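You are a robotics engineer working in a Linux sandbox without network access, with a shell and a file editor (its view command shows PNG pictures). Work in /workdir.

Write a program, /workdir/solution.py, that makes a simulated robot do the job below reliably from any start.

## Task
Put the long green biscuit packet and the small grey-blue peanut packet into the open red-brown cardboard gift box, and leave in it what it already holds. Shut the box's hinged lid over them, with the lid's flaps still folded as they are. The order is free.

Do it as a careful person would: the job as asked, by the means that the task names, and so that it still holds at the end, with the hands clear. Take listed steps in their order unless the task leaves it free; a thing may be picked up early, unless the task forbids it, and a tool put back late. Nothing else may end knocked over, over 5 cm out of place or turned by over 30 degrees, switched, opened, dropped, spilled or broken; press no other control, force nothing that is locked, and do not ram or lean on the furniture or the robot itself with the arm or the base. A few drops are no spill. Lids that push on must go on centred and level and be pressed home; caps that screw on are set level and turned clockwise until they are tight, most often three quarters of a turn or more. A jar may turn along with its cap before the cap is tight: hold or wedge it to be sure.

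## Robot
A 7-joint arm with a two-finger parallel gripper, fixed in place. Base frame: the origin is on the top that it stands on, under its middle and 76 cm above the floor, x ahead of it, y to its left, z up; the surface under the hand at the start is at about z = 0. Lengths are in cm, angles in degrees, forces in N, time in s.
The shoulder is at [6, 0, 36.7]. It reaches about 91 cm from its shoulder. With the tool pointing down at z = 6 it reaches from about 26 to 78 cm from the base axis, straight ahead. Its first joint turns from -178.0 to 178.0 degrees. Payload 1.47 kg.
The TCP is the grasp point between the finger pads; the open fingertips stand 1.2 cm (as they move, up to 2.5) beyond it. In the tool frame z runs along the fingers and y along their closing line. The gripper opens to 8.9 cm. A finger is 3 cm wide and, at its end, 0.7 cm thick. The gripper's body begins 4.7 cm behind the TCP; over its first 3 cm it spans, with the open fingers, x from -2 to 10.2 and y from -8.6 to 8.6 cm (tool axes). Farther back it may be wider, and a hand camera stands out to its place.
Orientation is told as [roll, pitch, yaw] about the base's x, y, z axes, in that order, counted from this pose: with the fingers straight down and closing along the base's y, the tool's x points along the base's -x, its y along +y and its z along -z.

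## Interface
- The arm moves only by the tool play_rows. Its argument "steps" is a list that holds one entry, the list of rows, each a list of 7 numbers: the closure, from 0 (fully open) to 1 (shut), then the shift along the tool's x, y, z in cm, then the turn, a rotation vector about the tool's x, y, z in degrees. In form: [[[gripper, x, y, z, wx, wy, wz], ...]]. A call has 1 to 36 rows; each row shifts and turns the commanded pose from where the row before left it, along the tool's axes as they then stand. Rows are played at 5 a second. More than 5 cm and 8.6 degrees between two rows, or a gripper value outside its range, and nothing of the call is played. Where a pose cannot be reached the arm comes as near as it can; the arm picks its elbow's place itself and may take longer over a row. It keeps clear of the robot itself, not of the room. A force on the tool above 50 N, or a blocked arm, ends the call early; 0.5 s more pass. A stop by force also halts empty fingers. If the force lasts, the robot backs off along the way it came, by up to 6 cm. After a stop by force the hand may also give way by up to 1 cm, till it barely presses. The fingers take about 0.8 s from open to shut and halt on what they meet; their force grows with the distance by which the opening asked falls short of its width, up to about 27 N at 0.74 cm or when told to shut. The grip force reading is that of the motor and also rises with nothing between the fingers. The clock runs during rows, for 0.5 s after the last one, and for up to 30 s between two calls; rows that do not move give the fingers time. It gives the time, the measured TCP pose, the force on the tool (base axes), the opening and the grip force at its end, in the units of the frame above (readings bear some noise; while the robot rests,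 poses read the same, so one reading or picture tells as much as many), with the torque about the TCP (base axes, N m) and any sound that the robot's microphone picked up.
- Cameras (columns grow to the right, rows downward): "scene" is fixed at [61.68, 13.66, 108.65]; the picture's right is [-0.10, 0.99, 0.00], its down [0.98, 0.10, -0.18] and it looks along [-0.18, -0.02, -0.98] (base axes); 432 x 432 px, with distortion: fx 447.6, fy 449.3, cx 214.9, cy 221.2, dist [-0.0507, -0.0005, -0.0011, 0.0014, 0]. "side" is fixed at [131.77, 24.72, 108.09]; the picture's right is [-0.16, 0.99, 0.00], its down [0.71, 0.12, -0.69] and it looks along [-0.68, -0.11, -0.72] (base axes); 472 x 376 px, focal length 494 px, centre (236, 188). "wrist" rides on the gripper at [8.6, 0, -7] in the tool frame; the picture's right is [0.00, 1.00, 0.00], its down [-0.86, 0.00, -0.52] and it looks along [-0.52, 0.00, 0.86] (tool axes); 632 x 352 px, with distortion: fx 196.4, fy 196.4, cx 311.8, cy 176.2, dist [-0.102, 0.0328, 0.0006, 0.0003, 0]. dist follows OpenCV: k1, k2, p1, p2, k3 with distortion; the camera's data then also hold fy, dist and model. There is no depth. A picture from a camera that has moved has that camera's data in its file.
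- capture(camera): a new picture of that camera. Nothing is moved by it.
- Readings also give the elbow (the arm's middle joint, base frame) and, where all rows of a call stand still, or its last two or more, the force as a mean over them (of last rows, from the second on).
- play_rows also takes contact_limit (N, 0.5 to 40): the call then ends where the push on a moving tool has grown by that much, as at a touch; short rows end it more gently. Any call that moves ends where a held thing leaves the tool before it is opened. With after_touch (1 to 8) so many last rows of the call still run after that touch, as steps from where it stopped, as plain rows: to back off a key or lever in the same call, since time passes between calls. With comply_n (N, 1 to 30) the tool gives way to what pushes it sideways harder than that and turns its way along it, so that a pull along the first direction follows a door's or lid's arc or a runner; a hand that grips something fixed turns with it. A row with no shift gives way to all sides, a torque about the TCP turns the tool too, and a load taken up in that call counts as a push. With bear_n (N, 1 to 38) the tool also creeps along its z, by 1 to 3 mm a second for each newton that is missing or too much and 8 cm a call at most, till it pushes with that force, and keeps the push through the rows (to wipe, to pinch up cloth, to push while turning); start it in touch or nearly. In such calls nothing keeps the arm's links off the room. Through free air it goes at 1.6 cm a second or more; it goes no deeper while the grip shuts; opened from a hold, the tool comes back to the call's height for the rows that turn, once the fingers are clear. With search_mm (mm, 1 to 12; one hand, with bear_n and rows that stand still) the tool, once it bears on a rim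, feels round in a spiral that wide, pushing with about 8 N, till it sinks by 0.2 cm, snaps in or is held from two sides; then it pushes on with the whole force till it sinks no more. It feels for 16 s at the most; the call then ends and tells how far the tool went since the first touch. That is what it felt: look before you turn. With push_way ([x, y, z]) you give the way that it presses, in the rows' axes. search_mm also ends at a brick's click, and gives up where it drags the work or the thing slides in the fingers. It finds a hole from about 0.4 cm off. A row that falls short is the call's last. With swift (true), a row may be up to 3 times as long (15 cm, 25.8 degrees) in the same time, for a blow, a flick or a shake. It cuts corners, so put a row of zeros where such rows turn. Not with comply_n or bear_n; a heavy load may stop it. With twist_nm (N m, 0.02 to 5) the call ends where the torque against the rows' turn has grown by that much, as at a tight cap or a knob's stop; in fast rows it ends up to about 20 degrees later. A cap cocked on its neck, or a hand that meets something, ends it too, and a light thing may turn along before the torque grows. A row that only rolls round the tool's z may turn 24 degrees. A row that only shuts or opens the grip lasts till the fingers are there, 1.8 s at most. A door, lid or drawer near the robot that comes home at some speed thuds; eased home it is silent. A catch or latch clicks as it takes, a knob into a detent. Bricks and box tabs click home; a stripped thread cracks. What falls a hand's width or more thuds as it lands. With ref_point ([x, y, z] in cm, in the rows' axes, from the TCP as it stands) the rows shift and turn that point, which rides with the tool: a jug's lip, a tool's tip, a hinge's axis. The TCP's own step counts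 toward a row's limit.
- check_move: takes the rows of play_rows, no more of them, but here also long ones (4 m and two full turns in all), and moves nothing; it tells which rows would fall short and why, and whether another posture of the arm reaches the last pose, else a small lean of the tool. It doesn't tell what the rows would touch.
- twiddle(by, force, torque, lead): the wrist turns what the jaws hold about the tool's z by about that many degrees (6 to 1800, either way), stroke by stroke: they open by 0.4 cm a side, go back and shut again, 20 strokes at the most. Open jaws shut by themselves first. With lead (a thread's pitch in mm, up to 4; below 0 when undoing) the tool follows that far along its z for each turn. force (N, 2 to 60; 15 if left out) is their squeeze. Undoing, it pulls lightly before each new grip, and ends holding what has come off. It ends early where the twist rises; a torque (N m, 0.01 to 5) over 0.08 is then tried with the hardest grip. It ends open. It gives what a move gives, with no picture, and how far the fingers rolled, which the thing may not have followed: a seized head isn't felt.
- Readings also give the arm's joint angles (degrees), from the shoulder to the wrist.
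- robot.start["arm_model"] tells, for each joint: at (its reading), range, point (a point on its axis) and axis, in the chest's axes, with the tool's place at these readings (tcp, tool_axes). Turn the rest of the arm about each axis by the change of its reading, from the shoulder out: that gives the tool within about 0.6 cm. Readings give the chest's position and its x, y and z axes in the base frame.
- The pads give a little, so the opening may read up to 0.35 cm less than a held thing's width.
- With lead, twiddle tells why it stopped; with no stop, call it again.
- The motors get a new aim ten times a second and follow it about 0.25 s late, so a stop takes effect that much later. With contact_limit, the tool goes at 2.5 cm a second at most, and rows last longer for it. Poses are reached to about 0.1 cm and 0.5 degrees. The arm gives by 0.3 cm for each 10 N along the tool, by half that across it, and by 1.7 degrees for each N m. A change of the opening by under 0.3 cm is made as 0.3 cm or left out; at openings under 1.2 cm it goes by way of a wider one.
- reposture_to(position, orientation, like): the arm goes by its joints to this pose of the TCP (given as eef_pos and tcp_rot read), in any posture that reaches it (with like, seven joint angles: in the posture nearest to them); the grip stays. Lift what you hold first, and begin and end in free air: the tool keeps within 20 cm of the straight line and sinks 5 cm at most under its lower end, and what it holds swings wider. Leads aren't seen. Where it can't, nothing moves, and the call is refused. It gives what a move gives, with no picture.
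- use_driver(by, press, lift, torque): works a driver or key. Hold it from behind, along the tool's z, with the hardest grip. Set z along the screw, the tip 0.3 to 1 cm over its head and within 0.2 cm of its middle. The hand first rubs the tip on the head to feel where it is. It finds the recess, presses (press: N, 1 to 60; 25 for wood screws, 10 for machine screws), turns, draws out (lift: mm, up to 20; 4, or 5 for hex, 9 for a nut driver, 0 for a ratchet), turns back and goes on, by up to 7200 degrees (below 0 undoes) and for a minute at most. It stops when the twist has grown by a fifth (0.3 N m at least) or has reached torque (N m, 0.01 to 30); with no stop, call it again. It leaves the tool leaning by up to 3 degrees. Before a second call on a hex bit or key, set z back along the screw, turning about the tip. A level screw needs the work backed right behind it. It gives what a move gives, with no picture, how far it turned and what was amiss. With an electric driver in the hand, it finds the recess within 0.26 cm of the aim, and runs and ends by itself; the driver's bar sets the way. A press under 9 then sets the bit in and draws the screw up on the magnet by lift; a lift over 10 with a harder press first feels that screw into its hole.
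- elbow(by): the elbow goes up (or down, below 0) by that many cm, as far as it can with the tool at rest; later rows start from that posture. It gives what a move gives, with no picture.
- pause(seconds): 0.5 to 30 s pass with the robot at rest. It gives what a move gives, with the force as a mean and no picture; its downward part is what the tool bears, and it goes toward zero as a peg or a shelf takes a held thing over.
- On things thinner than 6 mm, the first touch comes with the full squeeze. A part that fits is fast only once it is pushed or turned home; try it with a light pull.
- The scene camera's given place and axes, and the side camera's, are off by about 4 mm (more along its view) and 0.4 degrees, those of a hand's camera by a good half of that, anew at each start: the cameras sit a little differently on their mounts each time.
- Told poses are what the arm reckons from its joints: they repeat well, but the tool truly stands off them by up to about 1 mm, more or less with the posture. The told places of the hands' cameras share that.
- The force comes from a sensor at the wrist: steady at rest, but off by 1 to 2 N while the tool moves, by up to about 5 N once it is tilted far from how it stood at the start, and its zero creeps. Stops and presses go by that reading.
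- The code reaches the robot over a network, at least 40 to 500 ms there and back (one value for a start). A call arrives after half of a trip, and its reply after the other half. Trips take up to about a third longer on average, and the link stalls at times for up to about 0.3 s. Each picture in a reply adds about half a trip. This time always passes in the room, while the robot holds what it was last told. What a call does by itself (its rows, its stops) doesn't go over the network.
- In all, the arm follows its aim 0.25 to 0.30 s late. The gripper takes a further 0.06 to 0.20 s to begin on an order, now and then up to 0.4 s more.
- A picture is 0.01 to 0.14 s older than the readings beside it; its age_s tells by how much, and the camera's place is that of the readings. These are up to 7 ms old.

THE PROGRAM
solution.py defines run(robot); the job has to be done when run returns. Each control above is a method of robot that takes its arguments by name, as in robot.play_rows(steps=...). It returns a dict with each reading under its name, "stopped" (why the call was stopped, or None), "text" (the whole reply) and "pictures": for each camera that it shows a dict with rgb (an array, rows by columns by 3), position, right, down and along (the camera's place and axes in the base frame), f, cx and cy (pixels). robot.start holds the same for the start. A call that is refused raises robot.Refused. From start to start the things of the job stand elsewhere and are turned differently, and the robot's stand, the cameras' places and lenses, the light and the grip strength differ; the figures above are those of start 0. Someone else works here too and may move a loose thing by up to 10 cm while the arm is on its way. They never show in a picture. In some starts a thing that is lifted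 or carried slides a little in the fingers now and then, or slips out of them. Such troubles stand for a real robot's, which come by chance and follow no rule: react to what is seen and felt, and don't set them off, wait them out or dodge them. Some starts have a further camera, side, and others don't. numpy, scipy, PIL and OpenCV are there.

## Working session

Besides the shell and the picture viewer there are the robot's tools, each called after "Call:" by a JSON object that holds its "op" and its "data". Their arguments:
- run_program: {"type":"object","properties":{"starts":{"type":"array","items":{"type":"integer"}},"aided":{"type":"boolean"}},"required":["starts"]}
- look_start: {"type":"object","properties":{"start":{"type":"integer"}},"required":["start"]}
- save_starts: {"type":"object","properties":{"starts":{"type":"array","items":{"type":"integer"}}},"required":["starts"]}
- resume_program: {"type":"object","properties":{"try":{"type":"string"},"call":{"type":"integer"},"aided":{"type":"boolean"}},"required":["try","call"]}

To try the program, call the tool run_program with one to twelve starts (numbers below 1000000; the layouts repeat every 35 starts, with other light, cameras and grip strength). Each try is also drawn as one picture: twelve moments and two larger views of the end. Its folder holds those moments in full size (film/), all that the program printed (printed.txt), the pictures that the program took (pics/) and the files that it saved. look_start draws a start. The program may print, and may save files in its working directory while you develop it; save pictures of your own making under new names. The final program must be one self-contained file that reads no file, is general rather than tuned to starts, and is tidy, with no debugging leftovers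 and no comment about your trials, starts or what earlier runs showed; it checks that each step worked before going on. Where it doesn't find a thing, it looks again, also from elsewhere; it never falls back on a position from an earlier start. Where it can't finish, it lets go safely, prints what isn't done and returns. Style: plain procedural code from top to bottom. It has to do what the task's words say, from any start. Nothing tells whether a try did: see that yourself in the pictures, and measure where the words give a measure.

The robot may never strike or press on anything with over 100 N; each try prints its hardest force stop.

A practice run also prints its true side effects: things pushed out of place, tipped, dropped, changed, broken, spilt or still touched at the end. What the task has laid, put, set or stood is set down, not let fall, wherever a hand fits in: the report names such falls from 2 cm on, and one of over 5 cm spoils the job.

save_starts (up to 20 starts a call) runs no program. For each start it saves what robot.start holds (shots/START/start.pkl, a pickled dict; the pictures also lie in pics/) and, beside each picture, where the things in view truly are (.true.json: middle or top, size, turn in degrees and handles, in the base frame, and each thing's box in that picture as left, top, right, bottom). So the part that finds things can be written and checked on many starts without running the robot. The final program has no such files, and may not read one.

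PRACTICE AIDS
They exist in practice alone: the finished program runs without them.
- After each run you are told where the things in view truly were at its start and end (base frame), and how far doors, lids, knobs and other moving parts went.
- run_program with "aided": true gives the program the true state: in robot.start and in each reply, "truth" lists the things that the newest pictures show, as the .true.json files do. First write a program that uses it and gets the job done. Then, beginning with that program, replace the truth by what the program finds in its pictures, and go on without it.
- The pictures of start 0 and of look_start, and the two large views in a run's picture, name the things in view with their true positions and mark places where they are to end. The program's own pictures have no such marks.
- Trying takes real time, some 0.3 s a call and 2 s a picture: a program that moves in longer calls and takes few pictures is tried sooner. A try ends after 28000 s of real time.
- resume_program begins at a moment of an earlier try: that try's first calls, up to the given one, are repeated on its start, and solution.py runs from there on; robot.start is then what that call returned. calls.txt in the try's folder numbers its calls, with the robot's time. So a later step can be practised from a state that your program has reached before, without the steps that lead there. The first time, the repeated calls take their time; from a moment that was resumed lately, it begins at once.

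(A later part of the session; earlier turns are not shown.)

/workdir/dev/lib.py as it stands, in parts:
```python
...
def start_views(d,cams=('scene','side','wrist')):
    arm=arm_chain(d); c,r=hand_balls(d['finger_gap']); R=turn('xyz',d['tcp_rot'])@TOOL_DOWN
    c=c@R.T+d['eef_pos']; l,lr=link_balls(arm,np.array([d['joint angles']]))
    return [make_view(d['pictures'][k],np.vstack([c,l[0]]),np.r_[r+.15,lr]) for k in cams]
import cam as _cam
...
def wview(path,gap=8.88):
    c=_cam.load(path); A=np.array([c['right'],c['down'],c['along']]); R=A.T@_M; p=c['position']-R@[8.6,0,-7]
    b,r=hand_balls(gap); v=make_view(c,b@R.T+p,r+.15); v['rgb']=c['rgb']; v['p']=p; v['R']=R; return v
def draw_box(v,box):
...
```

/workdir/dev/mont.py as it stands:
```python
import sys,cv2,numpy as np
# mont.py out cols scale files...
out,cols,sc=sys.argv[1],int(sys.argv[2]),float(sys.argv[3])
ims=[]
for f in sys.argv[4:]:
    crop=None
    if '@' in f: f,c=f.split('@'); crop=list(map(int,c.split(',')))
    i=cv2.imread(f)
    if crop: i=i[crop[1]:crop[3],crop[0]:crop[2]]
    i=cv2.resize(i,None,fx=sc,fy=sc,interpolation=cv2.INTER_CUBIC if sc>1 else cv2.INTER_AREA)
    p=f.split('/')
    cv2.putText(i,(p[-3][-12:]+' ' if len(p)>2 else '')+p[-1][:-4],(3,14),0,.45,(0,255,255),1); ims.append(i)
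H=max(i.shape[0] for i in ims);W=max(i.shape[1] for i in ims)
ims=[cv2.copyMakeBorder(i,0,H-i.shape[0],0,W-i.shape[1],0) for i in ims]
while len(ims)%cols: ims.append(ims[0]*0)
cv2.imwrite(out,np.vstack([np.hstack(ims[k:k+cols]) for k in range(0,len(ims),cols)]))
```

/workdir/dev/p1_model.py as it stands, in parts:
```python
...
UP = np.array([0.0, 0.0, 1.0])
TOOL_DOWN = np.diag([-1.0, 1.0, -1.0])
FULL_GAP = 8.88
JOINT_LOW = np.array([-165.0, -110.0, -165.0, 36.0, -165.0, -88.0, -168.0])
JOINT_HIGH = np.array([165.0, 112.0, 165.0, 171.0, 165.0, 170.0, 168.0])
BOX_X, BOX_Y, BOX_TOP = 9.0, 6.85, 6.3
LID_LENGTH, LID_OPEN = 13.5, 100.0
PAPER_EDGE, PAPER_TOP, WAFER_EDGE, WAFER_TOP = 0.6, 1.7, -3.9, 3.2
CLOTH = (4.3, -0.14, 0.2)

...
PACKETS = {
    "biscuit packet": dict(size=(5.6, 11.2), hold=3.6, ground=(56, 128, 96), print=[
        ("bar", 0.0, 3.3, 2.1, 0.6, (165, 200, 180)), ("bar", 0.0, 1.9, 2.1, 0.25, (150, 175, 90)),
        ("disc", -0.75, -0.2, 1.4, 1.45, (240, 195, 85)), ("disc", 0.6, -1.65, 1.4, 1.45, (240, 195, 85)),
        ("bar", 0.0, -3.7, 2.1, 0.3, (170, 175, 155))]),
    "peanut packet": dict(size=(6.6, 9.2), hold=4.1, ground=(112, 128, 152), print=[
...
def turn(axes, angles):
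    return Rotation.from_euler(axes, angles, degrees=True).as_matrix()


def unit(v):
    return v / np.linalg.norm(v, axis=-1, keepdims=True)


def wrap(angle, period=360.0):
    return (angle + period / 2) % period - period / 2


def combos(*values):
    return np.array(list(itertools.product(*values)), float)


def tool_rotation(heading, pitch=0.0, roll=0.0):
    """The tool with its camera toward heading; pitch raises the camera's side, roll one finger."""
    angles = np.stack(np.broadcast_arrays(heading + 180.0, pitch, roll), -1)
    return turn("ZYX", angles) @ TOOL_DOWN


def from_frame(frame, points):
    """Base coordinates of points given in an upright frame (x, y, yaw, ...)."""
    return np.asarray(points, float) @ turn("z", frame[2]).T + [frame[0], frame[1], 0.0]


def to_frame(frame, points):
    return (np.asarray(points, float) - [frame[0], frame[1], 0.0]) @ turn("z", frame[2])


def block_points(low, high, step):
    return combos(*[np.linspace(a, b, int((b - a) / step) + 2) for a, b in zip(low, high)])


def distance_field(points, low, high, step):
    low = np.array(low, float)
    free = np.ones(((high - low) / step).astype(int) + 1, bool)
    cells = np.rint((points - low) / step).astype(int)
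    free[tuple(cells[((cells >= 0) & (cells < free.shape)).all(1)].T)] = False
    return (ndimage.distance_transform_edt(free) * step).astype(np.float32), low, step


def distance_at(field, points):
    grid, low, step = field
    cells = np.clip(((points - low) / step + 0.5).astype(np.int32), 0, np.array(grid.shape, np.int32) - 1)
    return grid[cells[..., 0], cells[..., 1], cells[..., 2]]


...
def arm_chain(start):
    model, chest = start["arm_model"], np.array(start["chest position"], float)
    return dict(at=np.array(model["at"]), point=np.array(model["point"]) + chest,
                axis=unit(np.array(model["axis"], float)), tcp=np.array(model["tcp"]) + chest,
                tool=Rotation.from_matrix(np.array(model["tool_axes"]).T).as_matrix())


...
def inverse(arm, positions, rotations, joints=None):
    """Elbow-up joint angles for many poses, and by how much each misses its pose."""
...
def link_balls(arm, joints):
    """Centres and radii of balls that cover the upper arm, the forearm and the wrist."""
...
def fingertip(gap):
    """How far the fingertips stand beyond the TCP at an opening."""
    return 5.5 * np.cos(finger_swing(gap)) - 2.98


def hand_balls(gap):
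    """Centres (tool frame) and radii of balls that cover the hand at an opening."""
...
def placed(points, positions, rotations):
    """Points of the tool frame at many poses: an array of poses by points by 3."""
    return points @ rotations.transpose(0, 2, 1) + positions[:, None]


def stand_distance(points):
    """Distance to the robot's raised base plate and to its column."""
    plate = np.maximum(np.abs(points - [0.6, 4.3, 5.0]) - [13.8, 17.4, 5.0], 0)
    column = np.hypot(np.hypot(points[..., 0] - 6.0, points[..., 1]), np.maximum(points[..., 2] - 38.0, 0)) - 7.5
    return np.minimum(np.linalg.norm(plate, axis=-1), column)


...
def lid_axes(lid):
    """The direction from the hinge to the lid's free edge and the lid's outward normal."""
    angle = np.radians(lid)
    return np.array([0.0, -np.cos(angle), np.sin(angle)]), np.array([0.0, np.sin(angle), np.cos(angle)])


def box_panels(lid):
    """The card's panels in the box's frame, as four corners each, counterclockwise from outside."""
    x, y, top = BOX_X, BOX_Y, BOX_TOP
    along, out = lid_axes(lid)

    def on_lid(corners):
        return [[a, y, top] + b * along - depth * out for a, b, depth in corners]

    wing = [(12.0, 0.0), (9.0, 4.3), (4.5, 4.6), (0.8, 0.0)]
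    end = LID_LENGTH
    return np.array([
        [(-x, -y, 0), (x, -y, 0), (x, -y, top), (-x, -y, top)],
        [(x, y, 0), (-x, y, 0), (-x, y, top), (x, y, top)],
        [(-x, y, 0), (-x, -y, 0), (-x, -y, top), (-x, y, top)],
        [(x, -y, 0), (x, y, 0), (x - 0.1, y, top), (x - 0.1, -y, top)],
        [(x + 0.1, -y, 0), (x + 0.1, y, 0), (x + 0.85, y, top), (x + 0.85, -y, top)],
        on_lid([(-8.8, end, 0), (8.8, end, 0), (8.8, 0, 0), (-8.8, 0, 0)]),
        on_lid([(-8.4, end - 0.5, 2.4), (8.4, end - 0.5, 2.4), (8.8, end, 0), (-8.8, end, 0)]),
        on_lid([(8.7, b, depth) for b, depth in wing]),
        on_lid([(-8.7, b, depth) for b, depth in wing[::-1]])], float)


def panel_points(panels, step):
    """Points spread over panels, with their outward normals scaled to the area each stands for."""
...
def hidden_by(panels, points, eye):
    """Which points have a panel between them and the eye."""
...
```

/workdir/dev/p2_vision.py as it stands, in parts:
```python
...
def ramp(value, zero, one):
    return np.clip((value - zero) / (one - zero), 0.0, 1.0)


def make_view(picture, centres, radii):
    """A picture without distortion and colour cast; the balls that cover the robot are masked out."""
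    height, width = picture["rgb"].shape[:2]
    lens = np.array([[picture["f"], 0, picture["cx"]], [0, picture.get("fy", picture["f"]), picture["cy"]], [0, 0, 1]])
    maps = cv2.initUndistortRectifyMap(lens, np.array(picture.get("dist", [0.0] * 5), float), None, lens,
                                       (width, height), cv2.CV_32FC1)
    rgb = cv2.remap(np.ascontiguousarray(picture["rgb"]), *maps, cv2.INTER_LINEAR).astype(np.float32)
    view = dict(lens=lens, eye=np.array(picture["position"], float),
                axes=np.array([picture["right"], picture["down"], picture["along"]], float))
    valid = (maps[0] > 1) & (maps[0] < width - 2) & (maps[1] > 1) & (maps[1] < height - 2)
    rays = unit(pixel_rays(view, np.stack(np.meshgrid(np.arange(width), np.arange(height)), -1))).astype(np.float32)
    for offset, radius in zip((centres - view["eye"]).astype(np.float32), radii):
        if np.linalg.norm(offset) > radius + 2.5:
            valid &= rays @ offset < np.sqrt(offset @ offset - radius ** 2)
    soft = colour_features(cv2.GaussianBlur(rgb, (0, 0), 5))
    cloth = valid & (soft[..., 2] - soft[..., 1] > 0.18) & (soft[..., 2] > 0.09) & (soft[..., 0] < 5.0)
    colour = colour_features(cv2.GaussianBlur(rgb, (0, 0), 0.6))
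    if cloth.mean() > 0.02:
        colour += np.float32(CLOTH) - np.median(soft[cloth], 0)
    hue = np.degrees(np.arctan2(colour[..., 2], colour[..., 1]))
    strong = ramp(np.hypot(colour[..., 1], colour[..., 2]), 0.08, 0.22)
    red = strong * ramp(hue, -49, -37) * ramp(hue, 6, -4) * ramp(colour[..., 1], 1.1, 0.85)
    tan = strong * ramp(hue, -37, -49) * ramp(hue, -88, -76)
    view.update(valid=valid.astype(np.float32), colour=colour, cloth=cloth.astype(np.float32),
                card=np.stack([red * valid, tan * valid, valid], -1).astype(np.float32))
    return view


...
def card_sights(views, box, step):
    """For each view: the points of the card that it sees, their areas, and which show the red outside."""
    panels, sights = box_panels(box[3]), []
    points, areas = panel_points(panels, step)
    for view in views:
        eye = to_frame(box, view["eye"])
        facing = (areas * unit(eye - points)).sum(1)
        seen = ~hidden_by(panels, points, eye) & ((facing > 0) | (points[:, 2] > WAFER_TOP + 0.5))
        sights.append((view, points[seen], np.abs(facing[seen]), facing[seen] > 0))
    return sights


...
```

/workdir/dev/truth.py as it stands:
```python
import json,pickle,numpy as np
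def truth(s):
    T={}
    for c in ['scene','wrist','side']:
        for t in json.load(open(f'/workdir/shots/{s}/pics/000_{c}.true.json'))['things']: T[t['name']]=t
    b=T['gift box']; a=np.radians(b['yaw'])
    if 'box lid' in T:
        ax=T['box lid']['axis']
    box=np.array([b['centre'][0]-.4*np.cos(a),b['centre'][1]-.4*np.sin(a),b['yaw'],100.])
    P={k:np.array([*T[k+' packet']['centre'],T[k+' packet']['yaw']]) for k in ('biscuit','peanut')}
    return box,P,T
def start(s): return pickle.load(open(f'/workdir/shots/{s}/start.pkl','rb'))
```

View /workdir/pics/a.png

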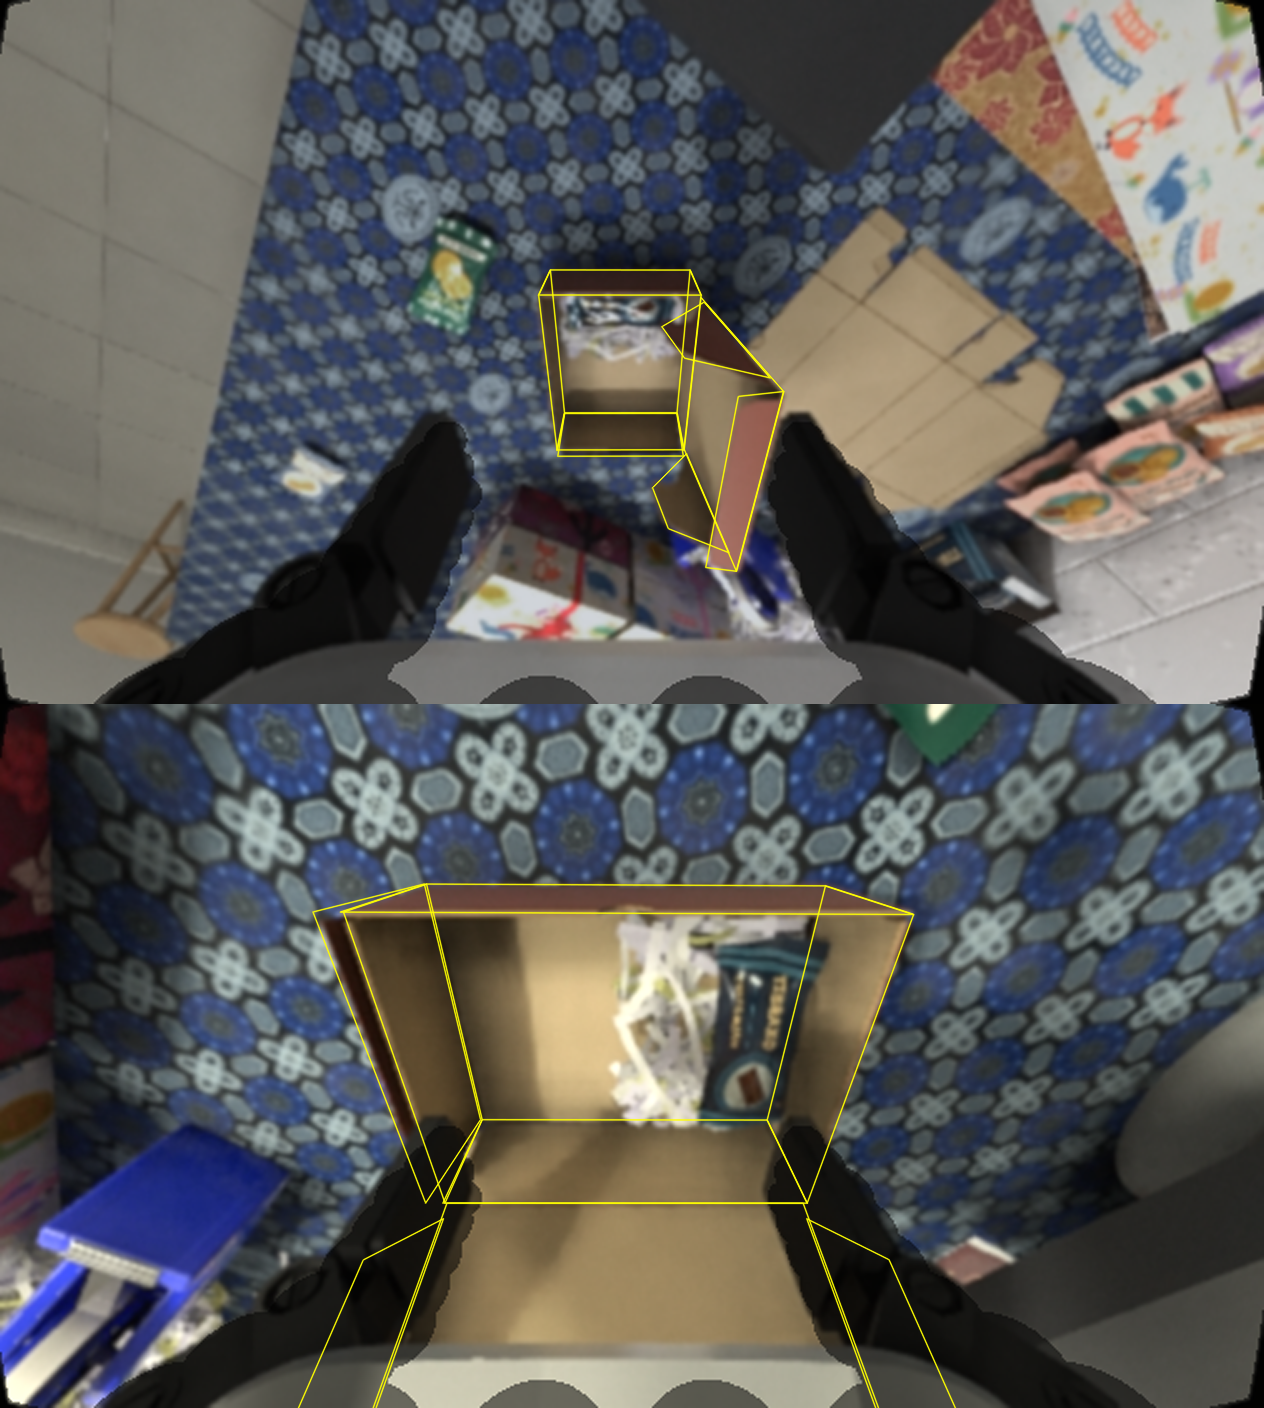

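```bash
cd /workdir/dev && python3 - <<'E'
import re
s=open('p2_vision.py').read()
s=s.replace("""        seen = ~hidden_by(panels, points, eye) & ((facing > 0) | (points[:, 2] > WAFER_TOP + 0.5))
""","""        lit = (points[:, 2] > WAFER_TOP + 0.5) & (points[:, 0] < BOX_X + 0.05)
        seen = ~hidden_by(panels, points, eye) & ((facing > 0) | lit)
""")
s=s.replace("def make_view(picture, centres, radii):","def make_view(picture, centres, radii, on_hand):")
s=s.replace("""    rays = unit(pixel_rays""","""    if on_hand:
        valid[int(picture["cy"] + 0.69 * picture["f"]):] = False
    rays = unit(pixel_rays""")
open('p2_vision.py','w').write(s)
s=open('p1_model.py').read()
s=s.replace("(x + 0.85, y, top), (x + 0.85, -y, top)","(x + 0.75, y, top), (x + 0.75, -y, top)")
open('p1_model.py','w').write(s)
s=open('lib.py').read()
s=s.replace("np.r_[r+.15,lr])","np.r_[r+.15,lr],k=='wrist')").replace("b@R.T+p,r+.15)","b@R.T+p,r+.15,True)")
open('lib.py','w').write(s)
E
python3 t2.py
cat > t3.py <<'E'
from lib import *
import time
d=start(0); arm=arm_chain(d)
print(tool_rotation(0,20,0), tool_rotation(0,0,20), tool_rotation(180.,0,0))
rng=np.random.default_rng(0); n=2000
r=rng.uniform(15,85,n); a=rng.uniform(-1.5,1.5,n)
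pos=np.c_[6+r*np.cos(a),r*np.sin(a),np.full(n,3.)]; R=tool_rotation(rng.uniform(-180,180,n),rng.normal(0,10,n),rng.normal(0,10,n))
t=time.time(); j,m=inverse(arm,pos,R); print(time.time()-t,(m<.1).mean())
for lo in range(15,85,5): k=(r>lo)&(r<lo+5); print(lo,(m[k]<.1).mean().round(2),np.abs(j[k&(m<.1)][:,2]).max(initial=0).round())
print(inverse(arm,np.array([[39.6,3,30]]),(turn('xyz',[0,0,186])@TOOL_DOWN)[None]))
import scipy; print(scipy.__version__)
for s in range(35):
    box,P,T=truth(s)
    print(s,box[:3].round(),P['biscuit'][[0,1,3]].round(),P['peanut'][[0,1,3]].round(),[T[k]['now'] for k in T if 'now' in T[k] and 'box' in k])
E
python3 t3.py; grep rep ../runs/005_start0/printed.txt
```

```text
[0, 1] [0. 0. 0. 0. 0. 0.] 0.1
[1, 2] [0. 0. 0. 0. 0. 0.] 0.0
[0, 1, 2] [ 0.22  0.31  0.03  0.04 -0.19  0.11] 0.1
[2, 3] [-0.    0.27 -0.07  0.25 -0.1   0.08] 0.1
[0, 1, 2, 3, 4, 5, 6] [ 0.22  0.27  0.02  0.13 -0.12  0.05] 0.5
0 [0.22 0.  ] 0.6000000000000014 0.7555846689822817 raw [-0.24 -0.14] 0.25 0.2 104.0
1 [ 0.18 -0.06] -0.14999999999999858 0.9361618134896507 raw [ 0.56 -0.43] -0.14999999999999858 0.2 118.0
2 [0.1  0.09] -0.10000000000000142 0.7746240606277809 raw [-0.23 -0.24] -0.10000000000000142 0.1 100.0
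3 [0.21 0.  ] -0.5 0.8156271440250797 raw [-0.17 -0.28] -0.14999999999999858 0.1 100.0
4 [ 0.07 -0.07] 0.25 0.5627441090463546 raw [-0.34 -0.15] 0.25 0.2 119.0
5 [ 0.01 -0.03] 0.6000000000000014 0.48099303391786014 raw [ 0.43 -0.33] 0.25 0.2 119.0
[ -0.05  -0.05 360.  ] 0.8116287 0.4
[ -0.05   0.1  360.  ] 0.8622763 0.4
[  0.1   -0.05 358.  ] 0.6359114 0.4
[ -0.05   0.1  360.  ] 0.8494894 0.4
[ -0.05   0.1  360.  ] 0.84603894 0.4
[  0.2   -0.05 360.  ] 0.85309815
[  0.5   0.1 362. ] 0.7963214
[ -0.2   0.1 358. ] 0.85948753
[ -0.2  -0.6 358. ] 0.81248575
1480
[[ 0.94 -0.    0.34]
 [-0.   -1.   -0.  ]
 [ 0.34  0.   -0.94]] [[ 1.   -0.   -0.  ]
 [-0.   -0.94 -0.34]
 [ 0.    0.34 -0.94]] [[-1.  0.  0.]
 [ 0.  1.  0.]
 [ 0.  0. -1.]]
0.16919589042663574 0.7425
15 0.57 64.0
20 0.78 62.0
25 0.92 58.0
30 1.0 62.0
35 1.0 67.0
40 1.0 55.0
45 1.0 33.0
50 1.0 34.0
55 1.0 41.0
60 0.98 32.0
65 0.76 28.0
70 0.39 21.0
75 0.03 10.0
80 0.0 0.0
(array([[  5.13, -24.25,  -0.  , 145.09,  -0.01,  59.16,  -0.87]]), array([0.01]))
1.16.1
0 [37. 21. 35.] [ 40.   3. -84.] [  76.   -2. -102.] [-10.0, 102.0, 88.0]
1 [ 73. -16. 138.] [  81.    5. -150.] [ 26.   6. -21.] [-10.0, 88.0]
2 [ 43.  17. 158.] [ 37.  48. 161.] [ 21.  28. 167.] [-10.0, 102.0, 88.0, 88.0]
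3 [ 38. -71. -32.] [ 45. -50.  43.] [ 20. -12. 151.] [-10.1]
4 [  70.   42. -124.] [ 44.  59. 144.] [ 31.  18. 164.] [-10.0]
5 [  44.    9. -173.] [41. 49. 53.] [ 28.  24. -10.] [-10.0, 102.0, 88.0, 88.0]
6 [59. 32. 47.] [ 53.  53. -77.] [ 29.  34. 117.] [-10.0, 88.0, 102.0]
7 [47. 31. 60.] [ 63.  58. -68.] [ 28.  25. -94.] [-10.0, 102.0, 88.0, 88.0]
8 [ 44. -11. -44.] [ 68.  -9. -72.] [ 24.   6. 103.] [-10.0, 102.0, 88.0, 88.0]
9 [ 46. -13.  76.] [  80.    9. -136.] [ 22.  -7. -24.] [-10.0, 88.0, 102.0]
10 [ 66. -20. -73.] [79.  7.  6.] [ 30.   4. -71.] [-10.0, 88.0, 102.0]
11 [ 40.   9. -42.] [ 42.  46. 142.] [ 20.  26. -29.] [-10.0, 102.0, 88.0, 88.0]
12 [  33.   17. -140.] [  43.   47. -171.] [  26.   40. -104.] [-10.0]
13 [ 45.  22. -73.] [57. 43.  7.] [  26.   33. -134.] [-10.0, 102.0, 88.0, 88.0]
14 [ 59.  30. -63.] [ 58.  60. -24.] [  23.   27. -101.] [-10.0]
15 [43. 15. 66.] [44. 54. 83.] [  26.   24. -173.] [-10.0, 102.0, 88.0, 88.0]
16 [65. 33. 47.] [ 54.  61. 111.] [  34.   38. -180.] [-10.0, 88.0, 102.0]
17 [48. 22. 37.] [ 34.  26. -44.] [ 26.  17. -40.] [-10.0, 102.0, 88.0, 88.0]
18 [ 53.  34. 155.] [  47.   60. -109.] [ 36.  51. 138.] [-10.0, 102.0, 88.0, 88.0]
19 [  32.  -63. -132.] [ 27. -42. -20.] [  8. -20. -94.] [-10.0, 88.0, 102.0]
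20 [  9. -41. 162.] [  49.  -42. -170.] [ 11. -18. -96.] [-10.0, 88.0, 102.0, 88.0]
21 [59. 36. 33.] [67. 55. 94.] [ 25.  16. -77.] [-10.0, 88.0, 102.0, 88.0]
22 [ 51.  32. -89.] [ 48.  56. 132.] [  17.   28. -103.] [-10.0, 102.0, 88.0, 88.0]
23 [ 81. -19. -89.] [  85.   -1. -159.] [ 34.  -5. 151.] [-10.0]
24 [47. 30. 51.] [  57.   53. -165.] [ 18.  22. 166.] [-10.0, 102.0, 88.0]
25 [ 46.  18. 161.] [ 52.  42. 139.] [28. 28. 12.] [-10.0, 102.0, 88.0, 88.0]
26 [ 85. -17. 172.] [88.  4. 74.] [35.  6.  4.] [-10.0]
27 [  53.   20. -106.] [ 55.  63. -31.] [  21.   26. -141.] [-10.0]
28 [ 69. -18. -73.] [87. -5. 90.] [  20.    9. -133.] [-10.0, 102.0, 88.0]
29 [ 38.  13. 133.] [ 55.  42. -86.] [  21.    7. -154.] [-10.0, 88.0, 102.0, 88.0]
30 [  27.  -54. -116.] [ 46. -34. -62.] [  16.  -15. -101.] [-10.0, 102.0, 88.0, 88.0]
31 [  47.   23. -132.] [ 52.  41. 133.] [ 22.  32. -48.] [-10.0, 102.0, 88.0, 88.0]
32 [ 53. -16.   9.] [67.  5.  6.] [  30.    6. -160.] [-10.0, 102.0, 88.0, 88.0]
33 [ 44.  18. -44.] [51. 56. 76.] [ 20.  33. -14.] [-10.0, 102.0, 88.0, 88.0]
34 [ 49.  26. 142.] [  34.   47. -143.] [ 20.   8. -96.] [-10.0, 88.0, 102.0, 88.0]
rep [39.53, 3.01, 29.95] [0.0, 0.0, -173.8] [4.7, -24.3, 0.4, 145.2, 0.2, 59.1, -1.2] 3.5 None
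```

```bash
cd /workdir && python3 dev/mont.py pics/a.png 3 0.8 runs/006_start0/pics/{004,008,018,023,028,056,061,071,076}_wrist.png runs/005_start0/pics/{013,015,020}_wrist.png; grep -n "lifted" runs/006_start0/printed.txt | head -20; sed -n 1,12p runs/006_start0/calls.txt
```

```text
3:  lifted 4.8 0.1 [0.6, -0.2, -0.7]
8:  lifted 4.24 0.4 [0.1, 0.1, 0.0]
13:  lifted 3.44 1.2 [0.3, 0.3, -0.3]
18:  lifted 2.88 1.4 [0.0, 0.0, -0.4]
23:  lifted 2.08 1.5 [0.3, 0.0, -0.2]
29:  lifted 5.64 0.2 [0.1, 0.6, 0.2]
34:  lifted 4.76 0.7 [0.1, 0.3, -0.1]
39:  lifted 4.4 0.4 [0.4, 0.5, 0.2]
44:  lifted 3.64 1.0 [0.4, 0.5, -0.4]
49:  lifted 2.6 0.8 [0.1, 0.2, -0.2]
1 3.6 s reposture_to
2 5.5 s play_rows
3 5.6 s capture
4 7.1 s play_rows
5 8.8 s play_rows
6 10.3 s play_rows
7 10.4 s capture
8 11.9 s play_rows
9 13.6 s play_rows
10 14.9 s play_rows
11 15.0 s capture
12 16.5 s play_rows
```

View /workdir/pics/a.png

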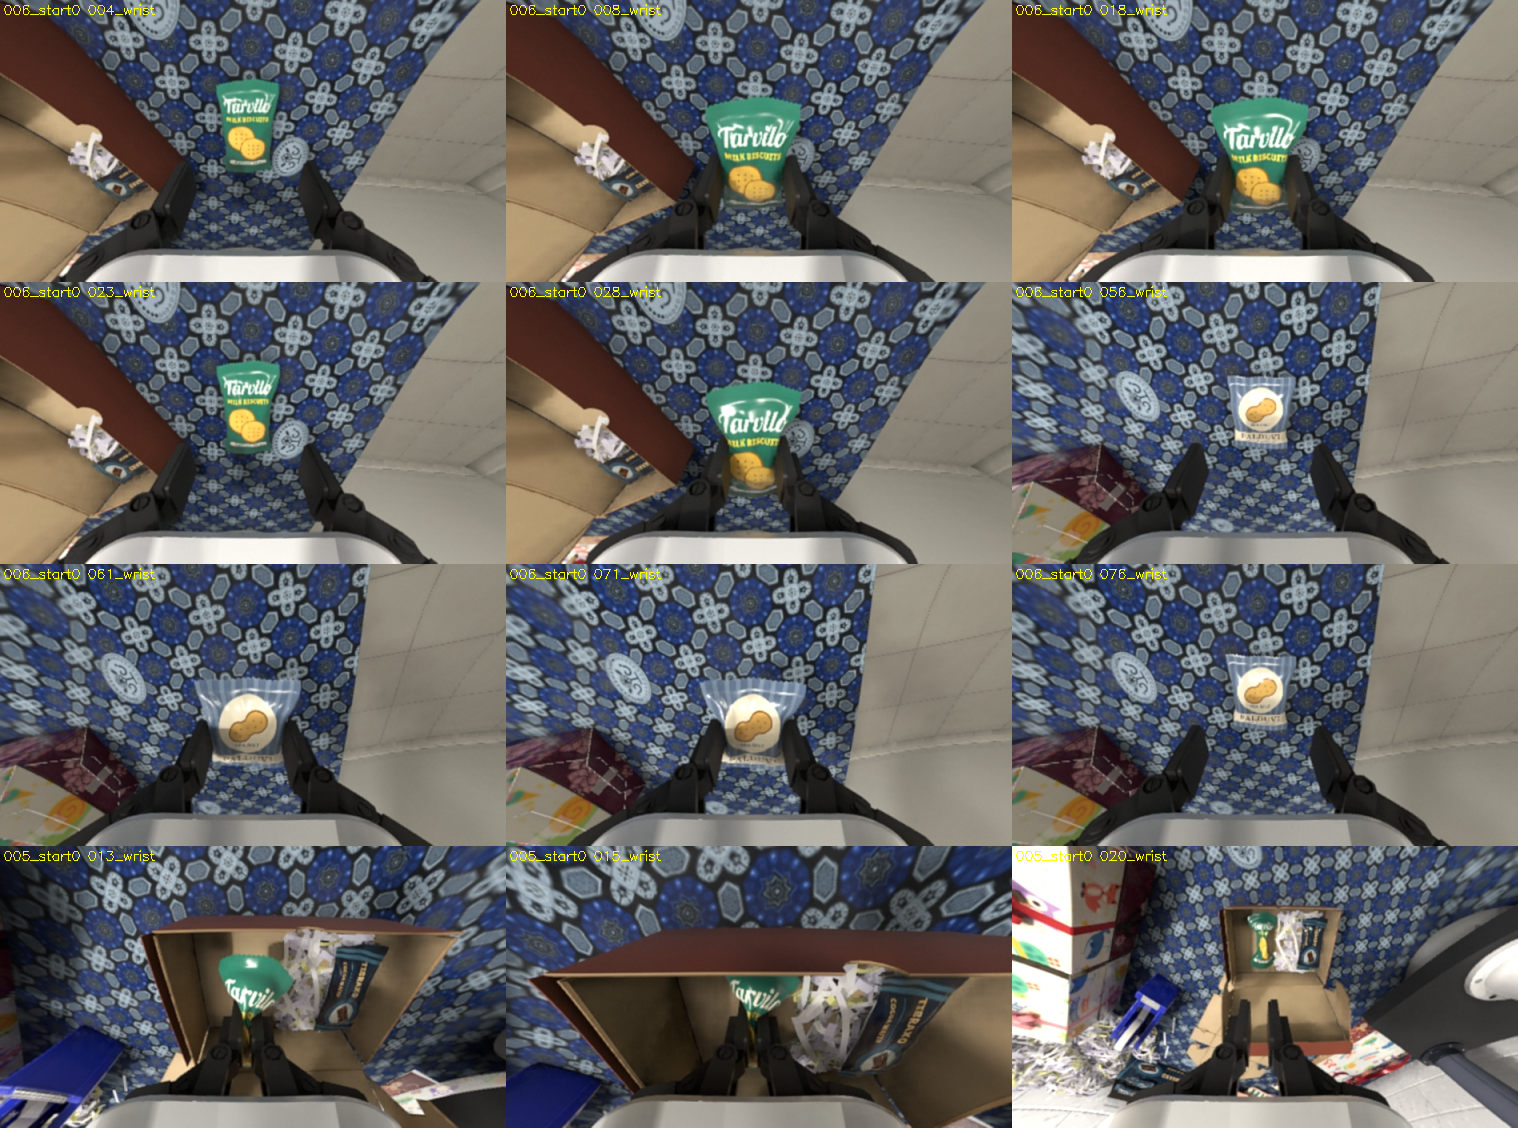

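```bash
cd /workdir/dev && cat > p3_plan.py <<'E'

# ---------------------------------------------------------------- planning
# A plan is the set of values with the least strain; one with more than STRAIN_LIMIT is not carried out.

def strain(value, fine, limit):
    """Zero while the value is fine, one at its limit, and steeply more beyond."""
    excess = np.maximum((value - fine) / (limit - fine), 0.0)
    return excess ** 2 + 20.0 * np.maximum(excess - 1.0, 0.0)


def search(cost, ranges, count=350):
    """The values within the ranges that cost least, and their cost, by a narrowing random search."""
    random, (low, high) = np.random.default_rng(0), np.array(ranges, float).T
    values = random.uniform(low, high, (2 * count, len(low)))
    for spread in 0.2 * 0.7 ** np.arange(9):
        costs = cost(values)
        best = values[np.argsort(costs)[:count // 15]]
        parents, a, b = best[random.integers(len(best), size=(3, count))]
        noise = spread * (high - low) * random.normal(size=parents.shape) * (random.random(parents.shape) < 0.4)
        values = np.clip(np.vstack([best, parents + 0.5 * (a - b) + noise]), low, high)
    return best[0], costs.min()


def box_field(lid):
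    paper = block_points([-8.6, -6.5, 0.5], [PAPER_EDGE, 6.5, PAPER_TOP], 0.2)
    wafer = block_points([-8.6, -6.5, PAPER_TOP], [WAFER_EDGE, 6.5, WAFER_TOP], 0.2)
    card = panel_points(box_panels(lid), 0.15)[0]
    return distance_field(np.vstack([card, paper, wafer]), [-15, -13, 0], [16, 21, 26], 0.2)


def room_field(points):
    columns = np.vstack([points * [1, 1, share] for share in np.linspace(0.1, 1, 10)] + [[[6, 0, 0]]])
    return distance_field(columns, [-40, -105, 0], [110, 105, 36], 1.0)


def crowding(job, centres, radii, room_to_box):
    """The strain of balls (poses by balls by 3) that come near the box, the stand or other things."""
    other = (np.minimum(distance_at(job["room"], centres), stand_distance(centres)) - radii).min(1)
    box = (distance_at(job["card"], to_frame(job["box"], centres)) - radii).min(1)
    return strain(other, 3.0, 0.8) + strain(box, room_to_box, 0.2 * room_to_box)


def hand_crowding(job, positions, rotations, gap, room_to_box):
    centres, radii = hand_balls(gap)
    return crowding(job, placed(centres, positions, rotations), radii, room_to_box)


def posture_strain(job, *path):
    """The strain of the arm's postures along a path of poses, each given for many plans at once."""
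    joints, worst = None, 0.0
    for positions, rotations in path:
        joints, miss = inverse(job["arm"], positions, rotations, joints)
        room = np.minimum(joints - JOINT_LOW, JOINT_HIGH - joints).min(1)
        bends = 0.3 * (strain(room, 10.0, 0.0) + strain(np.abs(joints[:, 2]), 10.0, 80.0) + ramp(joints[:, 5], 25, 5))
        links, radii = link_balls(job["arm"], joints)
        low = strain((links[..., 2] - radii).min(1), 16.0, 8.0)
        worst = np.maximum(worst, strain(np.minimum(miss, 0.9 + 0.1 * miss), 0.05, 0.4) + bends + low)
    return worst


def lean_of(rotations):
    return np.degrees(np.arccos(np.clip(-rotations[:, 2, 2], -1, 1)))


def at_cruise(positions):
    return positions * [1, 1, 0] + CRUISE * UP


def plan_look(job, target, heading, spread):
    """A pose at cruising height from which the hand's camera sees a target, heading about as given."""
    def poses(values):
        return at_cruise(values[:, :3]), tool_rotation(*values[:, 2:].T)

    def cost(values):
        positions, rotations = poses(values)
        sight = unit(target - positions - rotations @ CAMERA)
        aside = np.degrees(np.arccos((sight * (rotations @ unit(np.array([-0.3, 0.0, 1.0])))).sum(1)))
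        slant = np.degrees(np.arccos(-sight[:, 2]))
        sideways = STEREO_BASE * rotations[:, :, 1] * [1, 1, 0]
        return (strain(aside, 0.0, 30.0) + strain(slant, 10.0, 55.0) + strain(lean_of(rotations), 0.0, 60.0)
                + 0.3 * ((values[:, 2] - heading) / spread) ** 2 + strain(stand_distance(positions), 16.0, 10.0)
                + posture_strain(job, (positions, rotations), (positions + sideways, rotations)))

    ranges = [(target[0] - 25, target[0] + 25), (target[1] - 25, target[1] + 25),
              (heading - spread, heading + spread), (-25, 35), (-20, 20)]
    positions, rotations = poses(search(cost, ranges, 150)[0][None])
    return positions[0], rotations[0]


def grasp_poses(name, packet, values):
    """For rows of (turn from the packet's length, pitch, roll, slant of the way out): the tool's
    rotation, its position at the grasp, and the shift to cruising height."""
    rotations = tool_rotation(packet[2] + 90.0 + values[:, 0], values[:, 1], values[:, 2])
    hold = PACKETS[name]["hold"]
    lowest = np.min([(rotations[:, 2] @ centres.T - radii).min(1)
                     for centres, radii in map(hand_balls, (hold, PACKETS[name]["size"][0], GRASP_GAP))], 0)
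    positions = [packet[0], packet[1], 0.0] - (fingertip(hold) - 0.7) * rotations[:, :, 2]
    positions[:, 2] = packet[3] - PACKET_FACE + 0.25 - lowest
    way = UP - values[:, 3:] * rotations[:, :, 2] * [1, 1, 0]
    return rotations, positions, way * (CRUISE - positions[:, 2:])


def held_points(name, packet, values, rotations, positions):
    """A three by three grid of points in the packet's middle plane, in the tool's frame once it is grasped."""
    grid = combos([-0.5, 0, 0.5], [-0.5, 0, 0.5], [0]) * [*PACKETS[name]["size"], 0]
    middle = np.tile([packet[0], packet[1], packet[3] - PACKET_FACE + 1.0], (len(values), 1))
    return (placed(grid, middle, turn("z", packet[2] + values[:, :1])) - positions[:, None]) @ rotations


def grasp_strain(job, name, packet, values):
    rotations, positions, rise = grasp_poses(name, packet, values)
    crowd = np.max([hand_crowding(job, positions + share * rise, rotations, GRASP_GAP, 1.8)
                    for share in (0.0, 0.12, 0.3, 0.5)], 0)
    return (crowd + posture_strain(job, (positions, rotations), (positions + rise, rotations))
            + strain(np.abs(wrap(values[:, 0], 180.0)), 0.0, 25.0) + strain(np.abs(values[:, 1]), 0.0, 60.0)
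            + strain(np.abs(values[:, 2]), 0.0, 13.0) + 0.2 * values[:, 3] ** 2)


def place_poses(job, held, values):
    """For rows of (the packet's middle, heading, pitch, roll) in the box's frame: the tool's poses."""
    rotations = tool_rotation(job["box"][2] + values[:, 3], values[:, 4], values[:, 5])
    return from_frame(job["box"], values[:, :3]) - (rotations @ held[:, 4, :, None])[..., 0], rotations


def support_height(job, points):
    """The height of what lies in the box under points of its frame."""
    height = 0.1 + 1.4 * ramp(points[..., 0], PAPER_EDGE + 0.5, PAPER_EDGE - 1.0)
    height += 1.7 * ramp(points[..., 0], WAFER_EDGE + 0.5, WAFER_EDGE - 0.5)
    for name, packet in job["packed"].items():
        edge = (np.abs(to_frame(packet, points)[..., :2]) - np.array(PACKETS[name]["size"]) / 2).max(-1)
        height = np.maximum(height, (packet[3] + 0.8) * ramp(edge, 0.5, -0.5))
    return height


def place_strain(job, name, held, values):
    positions, rotations = place_poses(job, held, values)
    points = placed(held, positions, rotations)
    inside = to_frame(job["box"], points)
    under = support_height(job, inside)
    free = inside[..., 2] - under - [0.4, 0.6, 0.4, 0.6, 1.0, 0.6, 0.4, 0.6, 0.4]
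    fall = np.minimum(free.mean(1) - 0.4, inside[:, 4, 2] - 1.0 - under.mean(1))
    spokes = (inside - inside[:, 4:5])[:, [0, 2, 6, 8]]
    corners = inside[:, 4:5, :2] + unit(spokes[..., :2]) * np.linalg.norm(spokes, axis=-1, keepdims=True)
    front = 5.9 if job["packed"] else BOX_Y
    margin = np.minimum(([8.5, BOX_Y] - corners).min((1, 2)), (corners + [7.5, front]).min((1, 2)))
    hold, release = PACKETS[name]["hold"], PACKETS[name]["size"][0] + RELEASE
    crowd = np.max([hand_crowding(job, positions + lift * UP, rotations, gap, 0.9 + 0.07 * lift)
                    for lift, gap in ((0, hold), (0, release), (2, release), (4, release), (7, release), (11, release))], 0)
    return (crowd + posture_strain(job, (positions, rotations), (at_cruise(positions), rotations))
            + strain(margin, 1.3, 0.2) + strain(free.min(1), 0.1, -0.7) + 2.0 * strain(fall, 0.0, 3.0)
            + 0.3 * under.mean(1) + strain(lean_of(rotations), 0.0, 70.0))


def place_ranges(heading):
    return [(-2.0, 5.5), (-2.0, 2.0), (1.0, 7.0), (heading - 90.0, heading + 90.0), (-40.0, 45.0), (-35.0, 35.0)]


def plan_transfer(job, name, packet):
    """The values of the grasp that, with the best way of laying the packet in the box, strains least."""
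    def cost(values):
        grasps = values[:, :4]
        held = held_points(name, packet, grasps, *grasp_poses(name, packet, grasps)[:2])
        return grasp_strain(job, name, packet, grasps) + place_strain(job, name, held, values[:, 4:])

    plans = []
    for heading, flip in combos([-90, 90], [0, 180]):
        if not plans or heading < 0 or min(plan[1] for plan in plans) > 2.5:
            ranges = [(flip - 25, flip + 25), (-45, 45), (-13, 13), (0, 1)] + place_ranges(heading)
            plans.append(search(cost, ranges))
    return min(plans, key=lambda plan: plan[1])


def plan_place(job, name, held):
    """The values of the best way to lay the held packet in the box, and their strain."""
    plans = []
    for heading in (-90.0, 90.0):
        if not plans or plans[0][1] > 1.5:
            plans.append(search(lambda values: place_strain(job, name, held[None], values), place_ranges(heading)))
    return min(plans, key=lambda plan: plan[1])


def lid_poses(job, values, lid, clear=0.0):
    """For rows of (x, distance from the hinge, heading, pitch, roll): the poses at which the shut fingers
    rest on the lid's outside at an angle, and how near the rest of the hand then comes to the lid."""
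    along, out = lid_axes(lid)
    rotations = tool_rotation(*values[:, 2:].T)
    tips = np.outer(values[:, 0], [1, 0, 0]) + [0, BOX_Y, BOX_TOP + 0.1] + np.outer(values[:, 1], along)
    positions = tips - fingertip(0.0) * rotations[:, :, 2]
    centres, radii = hand_balls(0.0)
    finger = centres[:, 2] > fingertip(0.0) - 4.0
    balls = placed(centres, positions, rotations) - [0, BOX_Y, BOX_TOP + 0.1]
    beyond, above = np.maximum(balls @ along - LID_LENGTH, 0.0), balls @ out
    sunk = np.where(finger & (beyond < radii + 0.1), np.sqrt(np.maximum(radii ** 2 - beyond ** 2, 0)) - above, -9).max(1)
    above += sunk[:, None]
    near = (np.hypot(beyond, np.maximum(np.abs(above + 1.3) - 1.3, 0.0)) - radii)[:, ~finger].min(1)
    return from_frame(job["box"], positions + np.outer(sunk + clear, out)), turn("z", job["box"][2]) @ rotations, near


def plan_lid(job):
    """The values of the best way to push the lid shut, and their strain."""
    centres, radii = hand_balls(0.0)

    def cost(values):
        start, rotations, _ = lid_poses(job, values, job["box"][3], LID_CLEAR)
        crowd = np.max([hand_crowding(job, start + lift * UP, rotations, 0.0, 1.0) for lift in (0.0, 2.0, 5.0)], 0)
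        path = [(at_cruise(start), rotations), (start, rotations)]
        for lid in job["box"][3] * np.array([1.0, 0.75, 0.5, 0.25, 0.0]):
            positions, _, near = lid_poses(job, values, lid)
            balls = placed(centres, positions, rotations)
            other = (np.minimum(distance_at(job["room"], balls), stand_distance(balls)) - radii).min(1)
            crowd = np.maximum(crowd, strain(near, 1.5, 0.3) + strain(other, 3.0, 0.8))
        path.append((positions, rotations))
        return (crowd + posture_strain(job, *path) + strain(lean_of(rotations), 0.0, 70.0)
                + strain(np.abs(values[:, 0]), 0.0, 12.0) + strain(np.abs(values[:, 1] - 11.0), 0.0, 4.0)
                + 0.1 * np.cos(np.radians(values[:, 2])) ** 2)

    return search(cost, [(-6, 6), (9.5, 12.3), (-180, 180), (-55, 55), (-50, 50)])
E
python3 - <<'E'
s=open('p1_model.py').read()
s=s.replace("FULL_GAP = 8.88\n","CAMERA = np.array([8.6, 0.0, -7.0])\nFULL_GAP, GRASP_GAP, RELEASE = 8.88, 8.6, 0.6\nCRUISE, STEREO_BASE, LID_CLEAR, STRAIN_LIMIT = 28.0, 5.0, 2.0, 25.0\n")
s=s.replace("CLOTH = (4.3","PACKET_FACE = 1.3\nCLOTH = (4.3")
open('p1_model.py','w').write(s)
E
cat > t4.py <<'E'
from lib import *
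import time
def truth_room(T):
    pts=[]
    for k,t in T.items():
        if 'size' in t and 'packet' not in k and k not in('gift box','wafer bar') and 'shredded' not in k and t.get('foot_top_z',[0,0])[1]>3:
            w,l,_=t['size']; z=t['foot_top_z'][1]
            pts.append(from_frame([*t['centre'][:2],t['yaw']],block_points([-w/2,-l/2,z],[w/2,l/2,z+.1],1.)))
    return np.vstack(pts+[np.zeros((0,3))])
card=box_field(100.)
for s in map(int,sys.argv[1:]):
    box,P,T=truth(s); job=dict(arm=arm_chain(start(s)),box=box,card=card,room=room_field(truth_room(T)),packed={})
    for n in ('biscuit','peanut'):
        name=n+' packet'; pk=np.array([*P[n][:2],P[n][3],1.3]); t=time.time()
        v,c=plan_transfer(job,name,pk); g=v[None,:4]; held=held_points(name,pk,g,*grasp_poses(name,pk,g)[:2])
        gs=grasp_strain(job,name,pk,g)[0]; pts=to_frame(box,placed(held,*place_poses(job,held,v[None,4:])))[0]
        ax=pts[5]-pts[3]; nrm=unit(np.cross(ax,pts[7]-pts[1]))
        print(s,n[:4],f'{c:5.1f} g{gs:4.1f}',v[:4].round(1),v[4:].round(1),'tilt',round(np.degrees(np.arccos(abs(nrm[2])))),f'{time.time()-t:.1f}s')
        job['packed'][name]=np.array([*pts[4,:2],np.degrees(np.arctan2(ax[1],ax[0]))-90,1.3])
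    t=time.time(); v,c=plan_lid(job); print(s,'lid ',f'{c:5.1f}',v.round(1),f'{time.time()-t:.1f}s',flush=True)
E
python3 t4.py 0 3 23 26 34 12
```

```text
0 bisc   0.7 g 0.1 [ -2.8 -16.4  -1.2   0.4] [  1.5  -0.    2.8 -91.9 -13.2   6.5] tilt 8 2.0s
0 pean   0.8 g 0.2 [171.8  -6.5   0.3   0.4] [  1.2  -0.    3.  -93.5  -7.6  10.6] tilt 10 2.1s
0 lid    0.0 [ 0.1 11.2 92.8 -1.4 -4.7] 0.7s
3 bisc   1.7 g 0.8 [183.4  28.2   3.2   0.5] [ 0.  -1.2  3.6 -3.6 25.7 -2.7] tilt 6 2.5s
3 pean   1.9 g 0.9 [172.1 -38.5  -3.2   0.2] [   0.2   -0.5    3.5 -172.2  -31.4    3. ] tilt 9 2.7s
3 lid    0.1 [ -1.4  11.1 -92.6  14.4 -14.1] 1.0s
23 bisc   1.7 g 1.1 [194.6 -31.7   7.5   0.6] [   0.3   -0.1    3.  -158.4  -19.3    7.2] tilt 12 2.9s
23 pean   0.9 g 0.2 [179.8 -25.8  -1.1   0.3] [  2.   -0.    3.1 -90.1 -19.5   0.4] tilt 6 2.3s
23 lid   40.9 [  -6.    11.  -165.7  -55.    47.1] 1.4s
26 bisc   2.2 g 0.8 [ -0.3 -36.4   0.2   0. ] [  1.6   0.    3.3 -46.3 -37.3   0.4] tilt 1 2.7s
26 pean   1.2 g 0.3 [ -9.  -23.4  -2.8   0.2] [  1.4  -0.3   3.5 -16.3 -24.4  -3.6] tilt 1 2.7s
26 lid    0.2 [  2.5  11.6 -60.7 -13.6  19.2] 1.2s
34 bisc   0.7 g 0.0 [3.9 4.4 0.6 0.3] [  0.5  -0.9   3.2 -19.8 -12.3  -0. ] tilt 17 2.1s
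34 pean   0.9 g 0.3 [ -3.2 -28.3   0.2   0.2] [  1.2   0.6   3.1 -96.7 -10.    7.8] tilt 20 2.6s
34 lid    0.0 [ -0.2  11.2 -90.6   1.3  -0.3] 0.8s
12 bisc   0.8 g 0.1 [ 3.7 15.4 -0.8  0.1] [ -0.1  -0.5   3.1 -27.7   4.1  -4.1] tilt 12 2.5s
12 pean   0.8 g 0.1 [  0.4 -13.5   1.    0.4] [  1.2   0.5   3.3 -93.   -8.8  -7.5] tilt 10 2.4s
12 lid    0.0 [  0.1  11.2 -91.5   3.2  -7.3] 0.8s
```

```bash
cd /workdir/dev && cat > t5.py <<'E'
from lib import *
box,P,T=truth(23); job=dict(arm=arm_chain(start(23)),box=box,card=box_field(100.),room=room_field(np.zeros((0,3))),packed={})
arm=job['arm']; print(box)
for lean in range(30,85,5):
    r=np.arange(70,95,.25); o=[]
    for z in (18,28,7):
        R=np.tile(tool_rotation(0,lean,0),(len(r),1,1)); tip=np.c_[6+r,0*r,0*r+z]; j,m=inverse(arm,tip-2.45*R[:,:,2],R)
        o.append((r[m<.1].max(),j[m<.1][-1].round()))
    print(lean,o[0],o[1][0],o[2][0])
for v in ([-6,11,90,50,0],[-6,12,90,50,0],[-6,11,100,60,0],[-6,12,100,45,0],[-6,12,0,0,50],[-6,12,10,0,-50],[-6,12,190,0,-50]):
    v=np.array([v],float); p,R,near=lid_poses(job,v,100.); p2=lid_poses(job,v,100.,2.)[0]
    print(v,p,R[0,:,2],near,inverse(arm,p,R)[1],inverse(arm,p2,R)[1],[lid_poses(job,v,a)[2] for a in (75,50,25,0)],[hand_crowding(job,p2+l*UP,R,0.,1.) for l in (0,2,5)])
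E
python3 t5.py
```

```text
[ 80.69 -19.1  -89.   100.  ]
30 (np.float64(84.5), array([-0., 71.,  0., 38.,  0., 41., -0.])) 83.5 83.75
35 (np.float64(86.25), array([-0., 73., -0., 37.,  0., 35., -0.])) 85.5 85.0
40 (np.float64(87.5), array([-0., 74.,  0., 39.,  0., 28., -0.])) 87.25 86.25
45 (np.float64(88.75), array([-0., 76.,  0., 37.,  0., 21., -0.])) 88.75 87.0
50 (np.float64(89.75), array([-0., 79.,  0., 36.,  0., 15., -0.])) 90.0 87.5
55 (np.float64(90.25), array([-0., 80.,  0., 38.,  0.,  7., -0.])) 91.0 87.75
60 (np.float64(90.5), array([-0., 82.,  0., 39., -0., -0., -0.])) 91.75 87.5
65 (np.float64(90.5), array([-0., 84.,  0., 39., -0., -8., -0.])) 92.0 87.0
70 (np.float64(90.25), array([ -0.,  87.,   0.,  38.,  -0., -15.,  -0.])) 92.25 86.25
75 (np.float64(89.75), array([ -0.,  90.,   0.,  37.,  -0., -21.,   0.])) 92.0 85.25
80 (np.float64(88.75), array([ -0.,  92.,   0.,  37.,  -0., -29.,   0.])) 91.5 83.75
[[-6. 11. 90. 50.  0.]] [[ 91.85 -12.9   18.03]] [ 0.77  0.01 -0.64] [-0.68] [0.03] [3.56] [array([0.22]), array([1.28]), array([2.1]), array([2.98])] [array([15.14]), array([0.]), array([0.])]
[[-6. 12. 90. 50.  0.]] [[ 92.02 -12.9   19.02]] [ 0.77  0.01 -0.64] [-0.56] [0.02] [3.67] [array([1.13]), array([2.22]), array([2.93]), array([3.5])] [array([0.47]), array([0.]), array([0.])]
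[[ -6.  11. 100.  60.   0.]] [[ 91.79 -13.27  17.66]] [ 0.85  0.17 -0.5 ] [-0.99] [0.01] [2.74] [array([-0.4]), array([0.8]), array([1.58]), array([2.51])] [array([42.56]), array([3.21]), array([0.])]
[[ -6.  12. 100.  45.   0.]] [[ 92.15 -13.2   19.18]] [ 0.69  0.13 -0.71] [-0.22] [2.26] [6.94] [array([1.34]), array([2.25]), array([2.96]), array([3.45])] [array([0.09]), array([0.]), array([0.])]
[[-6. 12.  0.  0. 50.]] [[ 91.81 -12.91  19.72]] [-0.77 -0.01 -0.64] [3.05] [54.95] [59.05] [array([3.48]), array([3.92]), array([3.22]), array([0.23])] [array([0.]), array([0.]), array([0.])]
[[ -6.  12.  10.   0. -50.]] [[ 91.94 -13.23  19.04]] [ 0.75  0.15 -0.64] [-0.68] [0.03] [4.87] [array([0.9]), array([2.03]), array([2.51]), array([2.9])] [array([33.14]), array([24.]), array([0.])]
[[ -6.  12. 190.   0. -50.]] [[ 91.97 -12.58  19.68]] [-0.75 -0.15 -0.64] [3.03] [50.31] [53.87] [array([3.5]), array([3.92]), array([3.22]), array([0.23])] [array([0.]), array([0.]), array([0.])]
```

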